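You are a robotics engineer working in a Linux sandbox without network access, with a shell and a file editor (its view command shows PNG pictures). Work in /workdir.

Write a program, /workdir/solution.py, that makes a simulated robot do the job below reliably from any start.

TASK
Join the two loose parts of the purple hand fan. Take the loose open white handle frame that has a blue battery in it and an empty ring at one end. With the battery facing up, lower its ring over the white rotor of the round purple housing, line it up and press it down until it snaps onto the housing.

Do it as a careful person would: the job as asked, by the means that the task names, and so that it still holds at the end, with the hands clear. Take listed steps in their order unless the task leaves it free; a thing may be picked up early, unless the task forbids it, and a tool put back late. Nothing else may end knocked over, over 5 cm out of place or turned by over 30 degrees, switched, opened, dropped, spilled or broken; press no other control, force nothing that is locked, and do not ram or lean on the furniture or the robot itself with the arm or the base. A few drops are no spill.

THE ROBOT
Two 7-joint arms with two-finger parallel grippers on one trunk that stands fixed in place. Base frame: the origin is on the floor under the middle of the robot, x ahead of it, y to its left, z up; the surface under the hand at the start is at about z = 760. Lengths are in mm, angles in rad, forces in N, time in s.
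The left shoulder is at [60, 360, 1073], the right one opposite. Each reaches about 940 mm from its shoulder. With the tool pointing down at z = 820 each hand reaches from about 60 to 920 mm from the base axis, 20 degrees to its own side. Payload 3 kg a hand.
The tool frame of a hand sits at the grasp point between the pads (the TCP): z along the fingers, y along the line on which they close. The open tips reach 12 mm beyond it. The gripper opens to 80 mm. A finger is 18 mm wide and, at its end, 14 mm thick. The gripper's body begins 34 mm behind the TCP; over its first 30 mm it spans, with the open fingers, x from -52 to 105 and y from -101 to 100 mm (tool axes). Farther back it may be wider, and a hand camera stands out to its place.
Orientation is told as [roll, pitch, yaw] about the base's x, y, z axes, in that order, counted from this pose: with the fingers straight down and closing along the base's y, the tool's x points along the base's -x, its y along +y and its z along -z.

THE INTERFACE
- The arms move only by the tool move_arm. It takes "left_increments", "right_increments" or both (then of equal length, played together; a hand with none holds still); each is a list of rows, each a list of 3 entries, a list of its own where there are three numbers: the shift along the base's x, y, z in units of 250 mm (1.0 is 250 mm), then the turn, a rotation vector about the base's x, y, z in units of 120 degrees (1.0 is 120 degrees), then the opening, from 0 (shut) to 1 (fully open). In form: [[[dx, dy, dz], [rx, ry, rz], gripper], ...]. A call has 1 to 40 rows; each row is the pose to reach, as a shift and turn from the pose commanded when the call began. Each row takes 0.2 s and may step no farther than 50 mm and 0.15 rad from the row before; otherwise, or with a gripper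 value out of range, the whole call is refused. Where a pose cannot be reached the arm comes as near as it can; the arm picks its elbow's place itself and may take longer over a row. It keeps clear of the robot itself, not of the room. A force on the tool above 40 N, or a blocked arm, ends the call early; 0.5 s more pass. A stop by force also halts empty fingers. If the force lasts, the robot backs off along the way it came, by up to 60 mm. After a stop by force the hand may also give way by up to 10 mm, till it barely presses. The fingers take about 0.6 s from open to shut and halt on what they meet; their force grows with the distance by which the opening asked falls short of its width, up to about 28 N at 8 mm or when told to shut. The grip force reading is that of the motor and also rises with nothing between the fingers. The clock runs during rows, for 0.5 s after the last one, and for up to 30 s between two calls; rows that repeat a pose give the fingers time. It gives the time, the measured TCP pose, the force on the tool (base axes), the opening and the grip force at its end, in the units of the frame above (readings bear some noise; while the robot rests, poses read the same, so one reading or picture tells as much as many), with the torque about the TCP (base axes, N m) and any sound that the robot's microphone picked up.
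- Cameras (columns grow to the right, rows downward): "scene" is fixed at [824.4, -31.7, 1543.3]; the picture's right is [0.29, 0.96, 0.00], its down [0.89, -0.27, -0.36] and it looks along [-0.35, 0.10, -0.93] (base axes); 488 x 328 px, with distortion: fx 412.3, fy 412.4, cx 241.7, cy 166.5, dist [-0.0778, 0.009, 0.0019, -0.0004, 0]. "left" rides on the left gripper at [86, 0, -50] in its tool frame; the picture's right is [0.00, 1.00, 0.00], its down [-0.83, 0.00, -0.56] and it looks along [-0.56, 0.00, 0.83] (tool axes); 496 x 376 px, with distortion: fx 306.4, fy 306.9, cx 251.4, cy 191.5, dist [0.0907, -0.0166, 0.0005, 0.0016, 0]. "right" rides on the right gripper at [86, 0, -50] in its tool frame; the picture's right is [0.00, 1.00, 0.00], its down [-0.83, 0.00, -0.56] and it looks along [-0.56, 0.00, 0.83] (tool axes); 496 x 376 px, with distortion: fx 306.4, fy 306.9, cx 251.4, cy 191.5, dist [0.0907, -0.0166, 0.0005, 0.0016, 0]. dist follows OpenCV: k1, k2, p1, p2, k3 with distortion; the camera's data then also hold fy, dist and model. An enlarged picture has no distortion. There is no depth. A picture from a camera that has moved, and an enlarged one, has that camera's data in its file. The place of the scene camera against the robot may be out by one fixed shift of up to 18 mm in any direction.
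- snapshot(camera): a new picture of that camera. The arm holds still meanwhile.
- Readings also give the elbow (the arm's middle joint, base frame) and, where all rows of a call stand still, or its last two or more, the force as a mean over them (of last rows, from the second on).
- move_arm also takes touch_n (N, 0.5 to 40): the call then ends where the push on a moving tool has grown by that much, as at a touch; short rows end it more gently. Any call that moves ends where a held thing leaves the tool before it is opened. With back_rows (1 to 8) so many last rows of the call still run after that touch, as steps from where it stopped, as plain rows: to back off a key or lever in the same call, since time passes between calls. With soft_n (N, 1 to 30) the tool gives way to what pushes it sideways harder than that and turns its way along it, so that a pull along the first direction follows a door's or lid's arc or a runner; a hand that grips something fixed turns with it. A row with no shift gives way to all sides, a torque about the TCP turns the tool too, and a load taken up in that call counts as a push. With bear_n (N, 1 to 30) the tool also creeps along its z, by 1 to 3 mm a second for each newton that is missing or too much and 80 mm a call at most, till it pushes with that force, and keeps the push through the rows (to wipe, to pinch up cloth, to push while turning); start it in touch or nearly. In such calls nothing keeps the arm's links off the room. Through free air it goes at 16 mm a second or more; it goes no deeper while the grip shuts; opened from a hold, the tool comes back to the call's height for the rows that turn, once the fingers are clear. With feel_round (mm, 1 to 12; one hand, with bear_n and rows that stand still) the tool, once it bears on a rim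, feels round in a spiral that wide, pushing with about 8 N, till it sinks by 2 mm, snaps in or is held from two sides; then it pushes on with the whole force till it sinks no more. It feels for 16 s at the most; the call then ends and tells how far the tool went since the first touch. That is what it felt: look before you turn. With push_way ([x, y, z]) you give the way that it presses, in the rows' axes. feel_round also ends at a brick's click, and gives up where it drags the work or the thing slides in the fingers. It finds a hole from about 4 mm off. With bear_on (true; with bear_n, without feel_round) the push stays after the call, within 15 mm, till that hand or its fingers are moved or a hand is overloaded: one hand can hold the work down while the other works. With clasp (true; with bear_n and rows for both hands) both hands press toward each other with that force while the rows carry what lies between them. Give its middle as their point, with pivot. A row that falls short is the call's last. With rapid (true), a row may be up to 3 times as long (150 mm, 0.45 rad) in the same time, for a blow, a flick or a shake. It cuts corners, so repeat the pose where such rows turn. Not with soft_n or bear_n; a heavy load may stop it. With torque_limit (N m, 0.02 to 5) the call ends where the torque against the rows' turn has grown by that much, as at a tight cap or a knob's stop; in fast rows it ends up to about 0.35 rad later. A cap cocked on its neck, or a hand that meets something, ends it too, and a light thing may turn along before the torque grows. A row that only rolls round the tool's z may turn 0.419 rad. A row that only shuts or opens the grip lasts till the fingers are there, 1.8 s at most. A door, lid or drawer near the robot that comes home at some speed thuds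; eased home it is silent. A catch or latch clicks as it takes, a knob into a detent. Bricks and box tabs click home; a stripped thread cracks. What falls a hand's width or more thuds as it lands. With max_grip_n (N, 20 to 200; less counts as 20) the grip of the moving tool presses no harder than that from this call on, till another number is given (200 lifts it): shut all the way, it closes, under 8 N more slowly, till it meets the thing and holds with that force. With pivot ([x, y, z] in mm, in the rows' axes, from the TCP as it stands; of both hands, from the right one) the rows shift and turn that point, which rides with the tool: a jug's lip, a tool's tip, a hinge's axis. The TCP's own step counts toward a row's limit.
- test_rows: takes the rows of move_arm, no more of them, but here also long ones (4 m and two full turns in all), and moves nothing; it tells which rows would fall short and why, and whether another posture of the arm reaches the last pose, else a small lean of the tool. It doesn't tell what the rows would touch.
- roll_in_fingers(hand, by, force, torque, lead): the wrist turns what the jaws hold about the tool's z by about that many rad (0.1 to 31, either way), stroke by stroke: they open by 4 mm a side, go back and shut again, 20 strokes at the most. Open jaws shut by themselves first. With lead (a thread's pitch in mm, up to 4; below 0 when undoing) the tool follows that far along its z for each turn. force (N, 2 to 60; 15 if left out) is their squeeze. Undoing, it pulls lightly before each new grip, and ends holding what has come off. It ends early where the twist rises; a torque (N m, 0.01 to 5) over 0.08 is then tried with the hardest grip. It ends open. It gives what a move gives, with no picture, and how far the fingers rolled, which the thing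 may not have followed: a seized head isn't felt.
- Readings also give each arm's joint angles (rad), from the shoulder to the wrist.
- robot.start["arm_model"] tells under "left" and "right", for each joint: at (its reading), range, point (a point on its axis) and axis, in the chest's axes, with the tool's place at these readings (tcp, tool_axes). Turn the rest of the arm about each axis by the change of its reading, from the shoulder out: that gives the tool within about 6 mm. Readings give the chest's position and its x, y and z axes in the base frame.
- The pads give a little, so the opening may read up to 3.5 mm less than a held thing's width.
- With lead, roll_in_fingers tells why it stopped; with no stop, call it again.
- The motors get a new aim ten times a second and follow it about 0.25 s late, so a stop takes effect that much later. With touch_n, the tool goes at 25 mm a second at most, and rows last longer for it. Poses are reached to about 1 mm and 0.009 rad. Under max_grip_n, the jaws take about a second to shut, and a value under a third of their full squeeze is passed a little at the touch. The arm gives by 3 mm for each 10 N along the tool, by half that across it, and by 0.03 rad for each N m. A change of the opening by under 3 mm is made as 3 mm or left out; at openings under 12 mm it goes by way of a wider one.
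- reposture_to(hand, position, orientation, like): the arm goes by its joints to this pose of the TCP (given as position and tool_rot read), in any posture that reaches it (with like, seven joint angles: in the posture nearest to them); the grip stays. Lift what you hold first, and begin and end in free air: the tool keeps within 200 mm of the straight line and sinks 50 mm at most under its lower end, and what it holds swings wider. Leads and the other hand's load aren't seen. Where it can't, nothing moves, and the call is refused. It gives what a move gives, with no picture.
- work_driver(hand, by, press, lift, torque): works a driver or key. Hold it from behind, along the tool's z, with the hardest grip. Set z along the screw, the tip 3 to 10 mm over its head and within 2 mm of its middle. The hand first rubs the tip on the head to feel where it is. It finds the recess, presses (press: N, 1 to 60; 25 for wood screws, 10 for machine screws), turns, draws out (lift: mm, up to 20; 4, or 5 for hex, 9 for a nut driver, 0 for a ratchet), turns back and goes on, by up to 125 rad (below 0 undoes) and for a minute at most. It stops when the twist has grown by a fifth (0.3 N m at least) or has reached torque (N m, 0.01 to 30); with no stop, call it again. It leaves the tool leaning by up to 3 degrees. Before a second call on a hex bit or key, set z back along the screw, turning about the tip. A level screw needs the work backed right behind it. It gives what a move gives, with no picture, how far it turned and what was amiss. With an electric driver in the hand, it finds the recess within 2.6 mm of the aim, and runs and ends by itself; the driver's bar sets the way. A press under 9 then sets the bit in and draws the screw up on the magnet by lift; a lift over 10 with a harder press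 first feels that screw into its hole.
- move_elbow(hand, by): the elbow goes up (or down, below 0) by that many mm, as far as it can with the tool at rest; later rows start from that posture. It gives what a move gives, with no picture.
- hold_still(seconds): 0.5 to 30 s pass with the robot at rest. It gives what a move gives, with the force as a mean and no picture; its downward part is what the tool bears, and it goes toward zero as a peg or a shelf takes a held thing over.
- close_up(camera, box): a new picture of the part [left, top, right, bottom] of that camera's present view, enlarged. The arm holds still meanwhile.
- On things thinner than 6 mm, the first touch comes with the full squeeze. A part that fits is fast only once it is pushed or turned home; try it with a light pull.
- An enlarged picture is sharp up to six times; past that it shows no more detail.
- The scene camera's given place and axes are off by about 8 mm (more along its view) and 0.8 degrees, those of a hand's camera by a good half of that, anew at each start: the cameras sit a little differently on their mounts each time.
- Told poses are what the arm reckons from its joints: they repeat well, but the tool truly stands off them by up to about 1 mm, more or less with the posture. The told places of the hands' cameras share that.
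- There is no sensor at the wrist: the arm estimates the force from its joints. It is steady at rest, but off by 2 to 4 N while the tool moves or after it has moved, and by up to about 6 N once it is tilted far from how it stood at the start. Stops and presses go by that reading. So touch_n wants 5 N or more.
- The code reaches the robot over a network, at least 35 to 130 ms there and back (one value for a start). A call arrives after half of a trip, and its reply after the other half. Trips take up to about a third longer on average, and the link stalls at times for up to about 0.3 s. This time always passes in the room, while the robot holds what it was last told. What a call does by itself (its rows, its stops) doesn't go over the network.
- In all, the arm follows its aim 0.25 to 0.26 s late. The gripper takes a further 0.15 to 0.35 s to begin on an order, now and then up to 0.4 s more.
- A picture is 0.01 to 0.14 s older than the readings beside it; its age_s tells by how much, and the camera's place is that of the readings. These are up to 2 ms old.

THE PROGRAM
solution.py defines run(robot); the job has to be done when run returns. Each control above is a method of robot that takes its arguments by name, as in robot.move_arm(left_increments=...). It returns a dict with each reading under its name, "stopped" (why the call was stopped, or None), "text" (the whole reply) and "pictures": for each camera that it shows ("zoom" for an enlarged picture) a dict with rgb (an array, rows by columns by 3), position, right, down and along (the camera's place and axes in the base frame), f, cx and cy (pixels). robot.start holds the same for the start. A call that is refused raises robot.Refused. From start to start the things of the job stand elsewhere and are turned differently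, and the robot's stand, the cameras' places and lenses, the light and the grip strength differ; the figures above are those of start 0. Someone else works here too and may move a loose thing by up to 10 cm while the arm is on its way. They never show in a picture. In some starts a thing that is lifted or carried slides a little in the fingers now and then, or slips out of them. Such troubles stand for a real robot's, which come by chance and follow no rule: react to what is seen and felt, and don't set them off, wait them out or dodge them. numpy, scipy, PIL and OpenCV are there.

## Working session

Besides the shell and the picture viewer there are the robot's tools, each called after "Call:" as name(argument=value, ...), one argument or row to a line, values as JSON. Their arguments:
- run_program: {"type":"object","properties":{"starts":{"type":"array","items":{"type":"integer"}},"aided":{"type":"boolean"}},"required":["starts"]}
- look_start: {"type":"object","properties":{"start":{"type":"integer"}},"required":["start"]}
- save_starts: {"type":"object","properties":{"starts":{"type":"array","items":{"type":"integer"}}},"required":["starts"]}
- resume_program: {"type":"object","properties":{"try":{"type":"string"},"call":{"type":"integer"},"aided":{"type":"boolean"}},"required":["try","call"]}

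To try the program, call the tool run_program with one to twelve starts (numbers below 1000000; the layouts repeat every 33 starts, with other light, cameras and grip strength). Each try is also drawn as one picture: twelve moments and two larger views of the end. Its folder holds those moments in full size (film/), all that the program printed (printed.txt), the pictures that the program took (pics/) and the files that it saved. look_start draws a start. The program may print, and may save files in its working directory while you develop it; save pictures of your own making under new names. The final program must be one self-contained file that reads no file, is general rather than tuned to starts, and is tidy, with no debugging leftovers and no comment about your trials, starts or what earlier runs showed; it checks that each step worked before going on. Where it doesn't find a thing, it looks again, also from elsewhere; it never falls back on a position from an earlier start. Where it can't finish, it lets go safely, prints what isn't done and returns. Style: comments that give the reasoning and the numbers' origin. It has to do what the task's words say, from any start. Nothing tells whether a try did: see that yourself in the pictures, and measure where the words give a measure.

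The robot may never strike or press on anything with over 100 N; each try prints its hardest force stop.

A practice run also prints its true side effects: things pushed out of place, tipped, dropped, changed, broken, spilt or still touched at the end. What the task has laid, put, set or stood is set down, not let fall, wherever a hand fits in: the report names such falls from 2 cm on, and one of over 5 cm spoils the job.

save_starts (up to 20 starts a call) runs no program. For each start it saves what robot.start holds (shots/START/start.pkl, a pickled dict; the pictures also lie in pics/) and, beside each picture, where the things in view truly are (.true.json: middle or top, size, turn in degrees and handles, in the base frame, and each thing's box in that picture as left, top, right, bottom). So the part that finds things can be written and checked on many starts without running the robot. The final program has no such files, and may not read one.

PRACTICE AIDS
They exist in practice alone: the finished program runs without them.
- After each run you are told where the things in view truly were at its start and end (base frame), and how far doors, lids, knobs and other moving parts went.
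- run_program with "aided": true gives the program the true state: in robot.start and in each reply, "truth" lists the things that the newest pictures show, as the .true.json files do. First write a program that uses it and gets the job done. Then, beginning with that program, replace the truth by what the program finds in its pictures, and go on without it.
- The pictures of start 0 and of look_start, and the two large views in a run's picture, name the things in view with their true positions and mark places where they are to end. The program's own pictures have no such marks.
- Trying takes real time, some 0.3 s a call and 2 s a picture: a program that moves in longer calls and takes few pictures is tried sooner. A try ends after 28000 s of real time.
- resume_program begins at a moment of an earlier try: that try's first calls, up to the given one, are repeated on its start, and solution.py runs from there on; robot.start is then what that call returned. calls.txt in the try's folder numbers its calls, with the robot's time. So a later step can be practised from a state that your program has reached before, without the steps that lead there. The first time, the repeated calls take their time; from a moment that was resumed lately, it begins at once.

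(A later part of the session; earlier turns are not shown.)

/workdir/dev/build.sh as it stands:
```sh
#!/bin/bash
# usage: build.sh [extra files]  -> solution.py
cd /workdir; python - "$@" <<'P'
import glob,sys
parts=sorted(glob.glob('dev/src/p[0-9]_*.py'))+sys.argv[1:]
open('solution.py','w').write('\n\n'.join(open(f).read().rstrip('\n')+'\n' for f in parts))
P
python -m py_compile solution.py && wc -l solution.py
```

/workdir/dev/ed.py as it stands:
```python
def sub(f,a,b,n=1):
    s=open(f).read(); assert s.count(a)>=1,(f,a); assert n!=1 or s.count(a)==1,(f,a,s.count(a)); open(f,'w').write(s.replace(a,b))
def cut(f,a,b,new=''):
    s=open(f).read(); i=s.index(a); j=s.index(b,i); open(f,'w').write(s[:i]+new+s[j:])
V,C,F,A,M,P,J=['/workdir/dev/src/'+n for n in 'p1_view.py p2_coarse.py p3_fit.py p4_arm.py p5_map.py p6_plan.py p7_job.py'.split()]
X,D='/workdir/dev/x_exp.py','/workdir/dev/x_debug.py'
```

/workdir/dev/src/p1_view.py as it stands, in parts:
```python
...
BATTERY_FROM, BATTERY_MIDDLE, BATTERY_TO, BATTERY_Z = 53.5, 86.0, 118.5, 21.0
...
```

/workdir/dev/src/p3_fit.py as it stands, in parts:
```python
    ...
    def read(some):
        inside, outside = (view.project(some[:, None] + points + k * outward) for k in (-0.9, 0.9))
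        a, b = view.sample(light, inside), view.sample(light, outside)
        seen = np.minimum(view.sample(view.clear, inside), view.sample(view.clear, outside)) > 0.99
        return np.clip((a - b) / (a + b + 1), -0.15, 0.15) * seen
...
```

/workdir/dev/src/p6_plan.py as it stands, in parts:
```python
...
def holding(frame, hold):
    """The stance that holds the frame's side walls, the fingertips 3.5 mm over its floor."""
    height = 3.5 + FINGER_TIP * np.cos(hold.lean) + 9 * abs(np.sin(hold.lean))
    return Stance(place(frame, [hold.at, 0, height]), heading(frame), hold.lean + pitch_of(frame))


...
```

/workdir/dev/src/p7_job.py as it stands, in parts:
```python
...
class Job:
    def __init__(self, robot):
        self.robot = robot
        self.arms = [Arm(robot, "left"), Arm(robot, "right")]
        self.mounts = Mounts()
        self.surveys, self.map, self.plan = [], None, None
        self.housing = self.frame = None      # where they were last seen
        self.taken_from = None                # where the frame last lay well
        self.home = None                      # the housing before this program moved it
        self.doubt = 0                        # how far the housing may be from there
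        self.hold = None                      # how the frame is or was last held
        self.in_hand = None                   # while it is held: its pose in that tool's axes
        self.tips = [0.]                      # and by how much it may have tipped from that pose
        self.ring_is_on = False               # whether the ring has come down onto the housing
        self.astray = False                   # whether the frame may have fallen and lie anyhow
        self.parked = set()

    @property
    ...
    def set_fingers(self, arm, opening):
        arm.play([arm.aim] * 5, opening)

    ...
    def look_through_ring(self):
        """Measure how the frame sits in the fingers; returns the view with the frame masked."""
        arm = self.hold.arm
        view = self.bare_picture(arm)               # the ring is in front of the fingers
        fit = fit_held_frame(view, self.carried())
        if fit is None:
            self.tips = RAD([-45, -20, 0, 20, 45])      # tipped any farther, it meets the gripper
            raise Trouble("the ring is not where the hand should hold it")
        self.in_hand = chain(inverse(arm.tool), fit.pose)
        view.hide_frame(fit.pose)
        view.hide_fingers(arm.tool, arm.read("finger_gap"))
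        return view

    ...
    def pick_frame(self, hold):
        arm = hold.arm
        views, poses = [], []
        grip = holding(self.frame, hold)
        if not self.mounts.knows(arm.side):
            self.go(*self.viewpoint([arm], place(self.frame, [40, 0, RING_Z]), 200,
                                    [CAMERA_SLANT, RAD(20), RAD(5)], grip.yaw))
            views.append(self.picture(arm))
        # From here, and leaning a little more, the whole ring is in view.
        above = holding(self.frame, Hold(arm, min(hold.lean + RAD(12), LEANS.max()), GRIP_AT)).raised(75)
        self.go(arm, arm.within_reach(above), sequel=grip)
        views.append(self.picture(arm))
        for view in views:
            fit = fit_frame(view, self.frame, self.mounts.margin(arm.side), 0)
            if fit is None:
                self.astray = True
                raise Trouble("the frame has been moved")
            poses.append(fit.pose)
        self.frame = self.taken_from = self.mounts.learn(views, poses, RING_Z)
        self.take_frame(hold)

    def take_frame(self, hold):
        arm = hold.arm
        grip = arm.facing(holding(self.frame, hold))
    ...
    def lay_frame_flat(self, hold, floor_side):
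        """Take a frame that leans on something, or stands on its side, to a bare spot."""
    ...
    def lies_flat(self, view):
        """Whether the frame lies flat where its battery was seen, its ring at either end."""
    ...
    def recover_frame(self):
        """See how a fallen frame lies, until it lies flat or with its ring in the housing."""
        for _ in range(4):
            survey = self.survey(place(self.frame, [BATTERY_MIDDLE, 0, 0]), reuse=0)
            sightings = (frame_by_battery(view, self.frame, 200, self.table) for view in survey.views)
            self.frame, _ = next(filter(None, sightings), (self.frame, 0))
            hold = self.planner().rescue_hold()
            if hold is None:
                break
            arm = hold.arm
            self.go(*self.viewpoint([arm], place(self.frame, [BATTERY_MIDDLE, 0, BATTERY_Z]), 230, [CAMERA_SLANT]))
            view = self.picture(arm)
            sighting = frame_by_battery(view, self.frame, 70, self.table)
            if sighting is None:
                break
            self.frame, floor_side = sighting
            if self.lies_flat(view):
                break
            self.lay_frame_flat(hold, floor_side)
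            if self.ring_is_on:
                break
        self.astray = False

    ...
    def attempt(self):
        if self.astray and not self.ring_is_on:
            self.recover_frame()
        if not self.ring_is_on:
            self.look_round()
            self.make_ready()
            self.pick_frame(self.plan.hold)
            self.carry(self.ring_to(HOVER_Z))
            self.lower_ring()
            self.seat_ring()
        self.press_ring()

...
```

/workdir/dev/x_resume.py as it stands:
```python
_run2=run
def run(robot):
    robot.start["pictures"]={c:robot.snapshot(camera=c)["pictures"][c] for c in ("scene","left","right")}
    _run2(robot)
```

```bash
cd /workdir && python - <<'E'
exec(open('dev/ed.py').read())
sub(J,'''        self.parked = set()
''','''        self.misses = 0                       # how often in a row it could not be picked up
        self.parked = set()
''')
sub(J,'''        views, poses = [], []
        grip = holding(self.frame, hold)
''','''        views, poses = [], []
        grip = holding(self.frame, hold)
        self.misses += 1
''')
sub(J,'''        self.take_frame(hold)

''','''        self.take_frame(hold)
        self.misses = 0

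''')
sub(J,'''            if self.lies_flat(view):
                break
            self.lay_frame_flat(hold, floor_side)
''','''            # After two misses it is laid elsewhere anyway: on the motor's plug it still looks flat.
            if self.lies_flat(view) and self.misses < 2:
                break
            self.misses = 0
            self.lay_frame_flat(hold, floor_side)
''')
sub(J,'''        if self.astray and not self.ring_is_on:
''','''        if (self.astray or self.misses >= 2) and not self.ring_is_on:
''')
sub(J,'''        arm = self.hold.arm
        if arm.read("finger_gap") < BATTERY_Z - 6:
''','''        arm = self.hold.arm
        self.set_fingers(arm, 0.)                     # just after a slip they are still closing
        if arm.read("finger_gap") < BATTERY_Z - 6:
''')
E
dev/build.sh dev/x_debug.py; cat dev/lg.sh
```

```text
1796 solution.py
#!/bin/bash
# lg.sh RUNDIR  -> compact log
sed 's/array//g; s/np\.//g; s/  */ /g; s/motor\[[^ ]* [^ ]* [^ ]*//; s/ F \[[^]]*\]//; s/ err \[[^]]*\]//; s/; the commanded pose is now the measured one//' /workdir/runs/$1/log.txt
```

Call:
run_program(
  starts=[237],
  aided=true,
)

```text
start 237: the program ran to its end; ended at 117 s after 59 calls; force stops 0; side effects: none; picture: runs/074_start237/film.png
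truly, at the start (base frame, mm): motor housing middle [723.0, -104.0, 773.0], turned 73.0 degrees; square hanging loop middle [593.0, -262.0, 761.0], turned 159.0 degrees; battery cell middle [733.0, 3.0, 772.0], turned -135.0 degrees; screw tray middle [634.0, -443.0, 773.0], turned -129.0 degrees; screw tray middle [709.0, -396.0, 773.0], turned -131.0 degrees; handle frame middle [757.0, -22.0, 771.0], turned -135.0 degrees; small screw middle [517.0, -492.0, 761.0], turned -94.0 degrees; small screw middle [509.0, -493.0, 761.0], turned -67.0 degrees; fan rotor middle [723.0, -104.0, 793.0], turned to 0.0 degrees (shut 0.0, open 360.0); small screw middle [519.0, -503.0, 761.0], turned 91.0 degrees; small screw middle [510.0, -504.0, 761.0], turned 81.0 degrees; fan button middle [755.0, -44.0, 768.0], slid to -0.0 (shut 0.0, open 1.0); small screw middle [526.0, -507.0, 761.0], turned -124.0 degrees; cooling plate middle [734.0, -148.0, 762.0], turned 7.0 degrees; small screw middle [521.0, -517.0, 761.0], turned 141.0 degrees; small screw middle [521.0, -524.0, 761.0], turned -149.0 degrees
truly, at the end (base frame, mm): motor housing middle [714.0, -109.0, 776.0], turned 99.0 degrees; driver bit middle [504.0, -595.0, 778.0], turned to 0.0 degrees (shut 0.0, open 360.0); small screw middle [521.0, -524.0, 761.0], turned -149.0 degrees; small screw middle [521.0, -517.0, 761.0], turned 141.0 degrees; small screw middle [526.0, -507.0, 761.0], turned -124.0 degrees; small screw middle [519.0, -503.0, 761.0], turned 91.0 degrees; driver lever middle [413.0, -550.0, 802.0], turned to -0.0 degrees (shut 0.0, open 7.0); screw tray middle [634.0, -443.0, 773.0], turned -129.0 degrees; electric screwdriver middle [405.0, -546.0, 778.0], turned -116.0 degrees; screw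 tray middle [709.0, -396.0, 773.0], turned -131.0 degrees; air speed tester middle [457.0, -821.0, 778.0], turned -135.0 degrees; rear shell middle [263.0, -650.0, 793.0], turned -131.0 degrees; square hanging loop middle [593.0, -262.0, 761.0], turned 159.0 degrees; rear shell middle [772.0, 516.0, 663.0], turned 135.0 degrees; rear shell middle [748.0, 563.0, 663.0], turned -45.0 degrees; handle frame middle [263.0, -650.0, 781.0], turned -131.0 degrees
truly, parts that move: fan rotor turns from 0 (shut) to 360 (open) degrees: 0 at the start, -0.2 to 0.8 on the way, 0.2 at the end; fan button slides from 0 (shut) to 1 (open) mm: -0 at the start, -0 to -0 on the way, -0 at the end; driver lever turns from 0 (shut) to 7 (open) degrees: -0 at the start, -0 to -0 on the way, -0 at the end; fan rotor turns from 0 (shut) to 360 (open) degrees: 0 at the start, 0 to 0 on the way, 0 at the end; fan rotor turns from 0 (shut) to 360 (open) degrees: -0 at the start, -0 to -0 on the way, -0 at the end; driver bit turns from 0 (shut) to 360 (open) degrees: 0 at the start, 0 to 0 on the way, 0 at the end; long carton flap turns from 0 (shut) to 180 (open) degrees: 215.6 at the start, 215.6 to 215.6 on the way, 215.6 at the end
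The frame is snapped onto the housing.
```

```bash
cd /workdir && dev/build.sh dev/x_debug.py dev/x_resume.py
```

```text
1802 solution.py
```

Call:
resume_program(
  try="066_start237",
  call=42,
  aided=true,
)

```text
start 237: the program ran to its end; ended at 276 s after 99 calls; force stops 0; side effects: none; picture: runs/075_start237/film.png
truly, at the start (base frame, mm): motor housing middle [723.0, -104.0, 773.0], turned 73.0 degrees; square hanging loop middle [593.0, -262.0, 761.0], turned 159.0 degrees; battery cell middle [733.0, 3.0, 772.0], turned -135.0 degrees; screw tray middle [634.0, -443.0, 773.0], turned -129.0 degrees; screw tray middle [709.0, -396.0, 773.0], turned -131.0 degrees; handle frame middle [757.0, -22.0, 771.0], turned -135.0 degrees; small screw middle [517.0, -492.0, 761.0], turned -94.0 degrees; small screw middle [509.0, -493.0, 761.0], turned -67.0 degrees; fan rotor middle [723.0, -104.0, 793.0], turned to 0.0 degrees (shut 0.0, open 360.0); small screw middle [519.0, -503.0, 761.0], turned 91.0 degrees; small screw middle [510.0, -504.0, 761.0], turned 81.0 degrees; fan button middle [755.0, -44.0, 768.0], slid to -0.0 (shut 0.0, open 1.0); small screw middle [526.0, -507.0, 761.0], turned -124.0 degrees; cooling plate middle [734.0, -148.0, 762.0], turned 7.0 degrees; small screw middle [521.0, -517.0, 761.0], turned 141.0 degrees; small screw middle [521.0, -524.0, 761.0], turned -149.0 degrees
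truly, at the end (base frame, mm): motor housing middle [706.0, -61.0, 776.0], turned 78.0 degrees; driver bit middle [504.0, -595.0, 778.0], turned to 0.0 degrees (shut 0.0, open 360.0); small screw middle [521.0, -524.0, 761.0], turned -149.0 degrees; small screw middle [521.0, -517.0, 761.0], turned 141.0 degrees; small screw middle [526.0, -507.0, 761.0], turned -124.0 degrees; small screw middle [519.0, -503.0, 761.0], turned 91.0 degrees; driver lever middle [413.0, -550.0, 802.0], turned to -0.0 degrees (shut 0.0, open 7.0); screw tray middle [634.0, -443.0, 773.0], turned -129.0 degrees; electric screwdriver middle [405.0, -546.0, 778.0], turned -116.0 degrees; screw tray middle [709.0, -396.0, 773.0], turned -131.0 degrees; air speed tester middle [457.0, -821.0, 778.0], turned -135.0 degrees; rear shell middle [263.0, -650.0, 793.0], turned -131.0 degrees; square hanging loop middle [593.0, -262.0, 761.0], turned 159.0 degrees; rear shell middle [772.0, 516.0, 663.0], turned 135.0 degrees; handle frame middle [263.0, -650.0, 781.0], turned -131.0 degrees; rear shell middle [822.0, 493.0, 663.0], turned -44.0 degrees
truly, parts that move: fan rotor turns from 0 (shut) to 360 (open) degrees: 0 at the start, -8.7 to 1.8 on the way, 1.8 at the end; fan button slides from 0 (shut) to 1 (open) mm: -0 at the start, -0 to -0 on the way, -0 at the end; driver bit turns from 0 (shut) to 360 (open) degrees: 0 at the start, 0 to 0 on the way, 0 at the end; fan rotor turns from 0 (shut) to 360 (open) degrees: 0.2 at the start, 0.2 to 0.2 on the way, 0.2 at the end; fan rotor turns from 0 (shut) to 360 (open) degrees: -0 at the start, -0 to -0 on the way, -0 at the end; fan rotor turns from 0 (shut) to 360 (open) degrees: 0.1 at the start, 0.1 to 0.1 on the way, 0.1 at the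 end; driver lever turns from 0 (shut) to 7 (open) degrees: -0 at the start, -0 to -0 on the way, -0 at the end; long carton flap turns from 0 (shut) to 180 (open) degrees: 215.6 at the start, 215.6 to 215.6 on the way, 215.6 at the end
Trouble: the frame has been moved.
The frame is snapped onto the housing.
```

```bash
cd /workdir && dev/lg.sh 075_start237 | grep -v "^ move" | cut -c1-210 | head -70
```

```text
look_round t None cpu 0
survey t None cpu 1
inspect_housing t 106.8 cpu 1
 fit_housing guess [718. -94. 760. 0. 0. 0.] -> (([717.25, -95.09, 752.44, 0. , 0.01, -8.18]), 1.0, 196)
 fit_housing guess [717.25 -95.09 752.44 0. 0.01 -8.18] -> (([716.83, -92.08, 752.42, 0.05, -0.03, -8.18]), 0.96, 184)
 learn [716.67 -92.39 759.73 0. 0. -8.18] L [0. 0. 0. 0. 0. 0.] R [-0.16 2.55 -6.93 -0.05 -0. -0. ] table 759.73
survey t 115.2 cpu 4
survey t 115.2 cpu 4
survey t 115.2 cpu 4
 PLAN (21.8, 'right', 0, False_, ('right', ([-14.74, 35.02, 0. ]), 0, 0)) room 12
shift_housing t 115.2 cpu 9
 COOLER ('cooling plate', (730.0, -136.0, 762.0), 13.0, 0)
 fit_housing guess [716.67 -92.39 759.73 0. 0. -8.18] -> (([716.33, -92.56, 759.12, 0.04, -0.07, -8.18]), 0.95, 184)
 COOLER ('cooling plate', (717.0, -101.0, 762.0), 21.0, 0)
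inspect_housing t 135.6 cpu 9
 fit_housing guess [701.9 -57.5 759.73 0. 0. -8.18] -> (([701.44, -57.53, 759.33, -0. , 0. , -8.33]), 0.92, 196)
 fit_housing guess [701.44 -57.53 759.33 -0. 0. -8.33] -> (([701.84, -58.03, 759.81, 0.02, -0.03, -8.33]), 0.92, 184)
 learn [701.78 -57.68 760.07 0. 0. -8.33] L [0. 0. 0. 0. 0. 0.] R [ 0.06 2.71 -7.34 -0.05 0. -0. ] table 760.07
 PLAN (12.0, 'right', 0, False_, None) room 0
pass_frame_on t 143.1 cpu 10
 REST (([ 703. , -245. , 759.73, 0. , 0. , 74. ]), 'right', 0, 84)
pick_frame t 143.1 cpu 10
 fit_frame guess [ 758. -130. 759.73 0. 0. 74. ] -> None
clear_hands t 147.2 cpu 11
 COOLER ('motor plug', (761.0, -87.0, 765.0), 28.0, 39)
recover_frame t 148.9 cpu 11
survey t 148.9 cpu 11
 battery (([ 727.77, -105.23, 760.07, 0. , 0. , 56.31]), 1)
 battery (([ 728.57, -106.4 , 760.07, 0. , 0. , 56.82]), 1)
 fit_frame guess [ 728.57 -106.4 760.07 0. 0. 56.82] -> (([ 728.66, -107.18, 767.33, -1.26, 2.06, 56.71]), 0.85, 266)
lay_frame_flat t 157.0 cpu 15
 REST (([ 703.93, -259.56, 759.73, 0. , 0. , 71.71]), 'right', 0, 84)
put_frame_down t 169.6 cpu 15
carry t 169.6 cpu 15
let_go t 177.7 cpu 16
survey t 181.5 cpu 16
 COOLER ('motor plug', (762.0, -86.0, 765.0), 11.0, 42)
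 battery (([ 704.06, -258.44, 760.07, 0. , 0. , 71.57]), 1)
 battery (([ 703.45, -259.23, 760.07, 0. , 0. , 71.57]), 1)
 fit_frame guess [ 703.45 -259.23 760.07 0. 0. 71.57] -> (([ 703.92, -260.03, 759.34, 0.31, -0.68, 71.68]), 0.86, 266)
look_round t 188.9 cpu 19
survey t 188.9 cpu 19
inspect_housing t 196.7 cpu 19
 fit_housing guess [701.78 -55.68 760.07 0. 0. 0. ] -> (([702.13, -57.95, 759.68, 0.01, 0.01, -8.65]), 0.99, 196)
 fit_housing guess [702.13 -57.95 759.68 0.01 0.01 -8.65] -> (([702.04, -57.63, 760.22, 0.06, -0.03, -8.65]), 0.95, 184)
 learn [702.16 -57.77 760.17 0. 0. -8.65] L [0. 0. 0. 0. 0. 0.] R [-0.01 2.77 -7.47 -0.06 0. 0. ] table 760.17
survey t 203.7 cpu 20
survey t 210.2 cpu 20
survey t 210.2 cpu 20
 PLAN (0.0, 'right', 0, True_, None) room 0
pick_frame t 210.2 cpu 24
 fit_frame guess [ 703.64 -258.57 760.17 0. 0. 72. ] -> (([ 704.1 , -260.54, 758.76, -0. , -0.07, 71.64]), 0.67, 266)
 learn [ 704.05 -260.67 760.15 0. 0. 71.64] L [0. 0. 0. 0. 0. 0.] R [-0. 3.05 -7.66 0.03 -0. -0. ] table 760.15
carry t 223.0 cpu 25
lower_ring t 227.1 cpu 25
line_up t 227.1 cpu 25
 fit_held_frame guess [701.64 -58.31 815.47 -0.17 0.23 -8.46] -> (([699.95, -58.2 , 819.36, -0.17, 4.36, -8.47]), 0.76, 180)
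 fit_housing guess [702.16 -57.77 760.17 0. 0. -8.65] -> (([701.67, -57.71, 759.77, -0. , -0. , -8.65]), 0.85, 74)
 fit_held_frame guess [701.62 -57.36 815.1 -0.26 0. -8.99] -> (([701.7 , -57.45, 815.13, -0.24, 0.13, -8.99]), 0.78, 180)
 fit_housing guess [701.67 -57.71 760.15 0. 0. -8.65] -> (([701.6 , -57.47, 759.61, -0.01, -0. , -8.65]), 0.86, 71)
 COOLER ('motor plug', (762.0, -86.0, 765.0), 10.0, 42)
seat_ring t 234.2 cpu 26
 COOLER ('motor plug', (761.0, -84.0, 765.0), 12.0, 50)
 fit_held_frame guess [702.51 -56.03 777.14 0.28 0.25 -9.07] -> (([702.69, -55.73, 776.75, 0.3 , 0.1 , -9.07]), 0.79, 180)
 COOLER ('motor plug', (764.0, -79.0, 765.0), 22.0, 43)
 COOLER ('cooling plate', (716.0, -100.0, 762.0), 21.0, 0)
 fit_held_frame guess [701.31 -57.47 771.36 -0.1 -0.3 -8.64] -> (([700.77, -57.74, 774.55, 0.1 , 2.24, -8.65]), 0.73, 180)
let_go t 241.5 cpu 27
 COOLER ('motor plug', (763.0, -81.0, 764.0), 16.0, 33)
press_ring t 246.6 cpu 27
```

View /workdir/runs/075_start237/film.png

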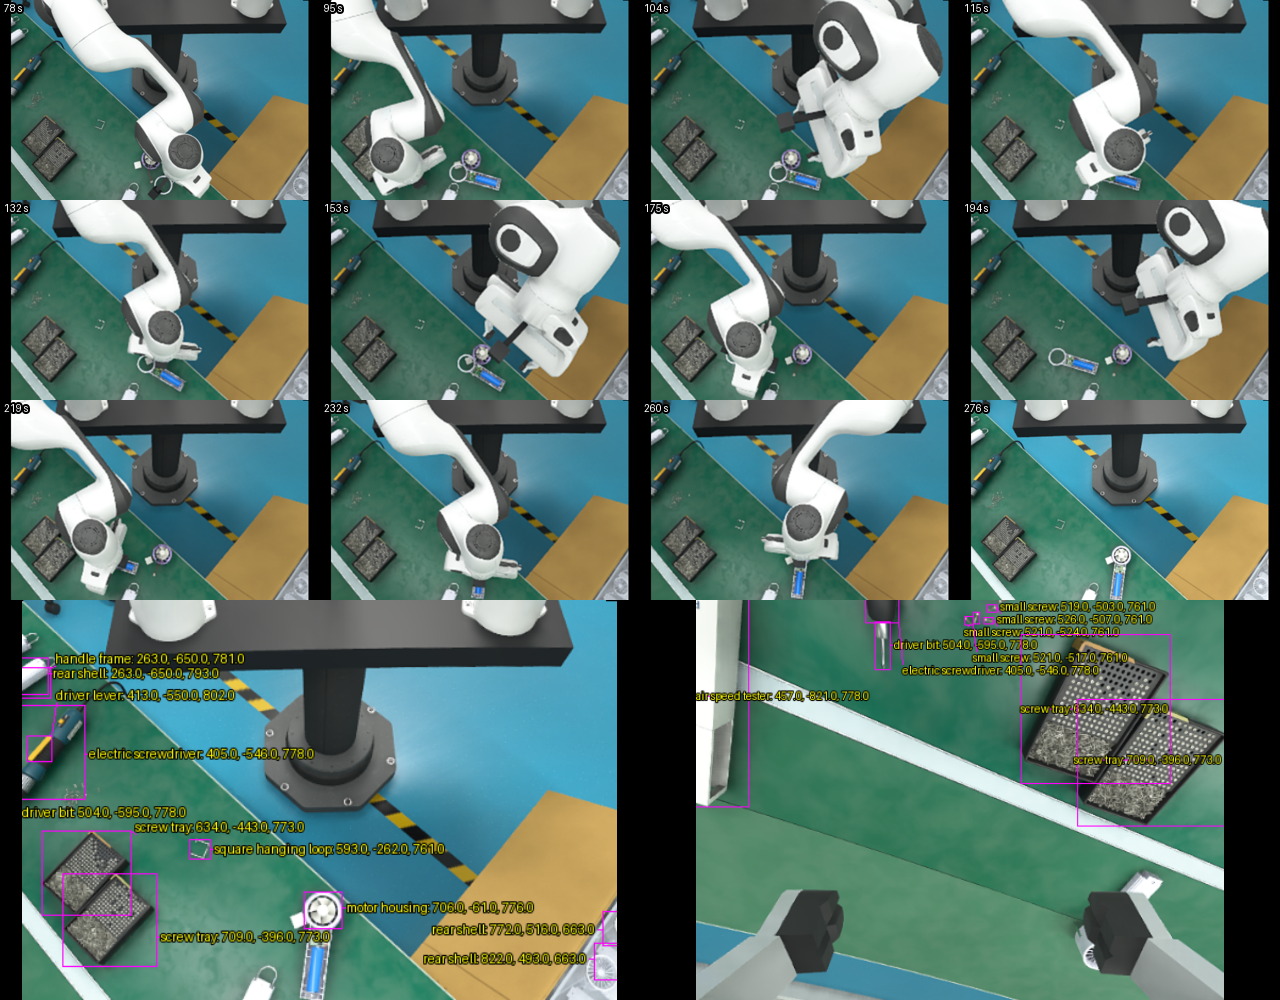

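```bash
cd /workdir && cat dev/build.sh && ls dev dev/src && wc -l dev/src/*
```

```text
#!/bin/bash
# usage: build.sh [extra files]  -> solution.py
cd /workdir; python - "$@" <<'P'
import glob,sys
parts=sorted(glob.glob('dev/src/p[0-9]_*.py'))+sys.argv[1:]
open('solution.py','w').write('\n\n'.join(open(f).read().rstrip('\n')+'\n' for f in parts))
P
python -m py_compile solution.py && wc -l solution.py
dev:
base.py
build.sh
crops.py
ed.py
end_039.png
end_050.png
end_052.png
exp.json
final_candidate_1.py
final_candidate_2.py
final_candidate_3.py
final_candidate_4.py
flat145.py
flat155.py
lg.sh
lg2.sh
lib.py
m.png
m2.png
mapcache
maps.py
maps_p.py
mont.py
montage_end.py
off005.npy
ov.py
patch1.py
scene0.png
scene1.png
scene2.png
scene3.png
src
src_ctx10a
src_ctx11a
src_ctx12a
src_ctx12b
src_ctx4
src_ctx6
src_ctx7a
src_ctx8a
src_ctx9a
summ.py
t1.py
t_064.py
t_bar.py
t_bat.py
t_cache.py
t_cached.py
t_coarse.py
t_crash.py
t_crop.py
t_dbg.py
t_dbg2.py
t_draw.py
t_feat.py
t_fits.py
t_guess.py
t_held.py
t_held2.py
t_held3.py
t_hfit.py
t_l2.py
t_l2b.py
t_l2c.py
t_lead.py
t_map.py
t_mapdiff.py
t_maps3.py
t_moved.py
t_plans.py
t_plans_all.py
t_plate.py
t_rail.py
t_refit.py
t_rest.py
t_ring.py
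t_risk.py
t_rot.py
t_routes.py
t_sc.py
t_side.py
t_slips.py
t_slips2.py
t_why.py
t_why2.py
t_yaw.py
tri.py
x_debug.py
x_exp.py
x_grip.py
x_kin.py
x_nothing.py
x_nudge.py
x_nudge2.py
x_probe.py
x_rel.py
x_resume.py
x_seat.py
x_side.py

dev/src:
p1_view.py
p2_coarse.py
p3_fit.py
p4_arm.py
p5_map.py
p6_plan.py
p7_job.py
  170 dev/src/p1_view.py
  111 dev/src/p2_coarse.py
  251 dev/src/p3_fit.py
  193 dev/src/p4_arm.py
  143 dev/src/p5_map.py
  269 dev/src/p6_plan.py
  583 dev/src/p7_job.py
 1720 total
```

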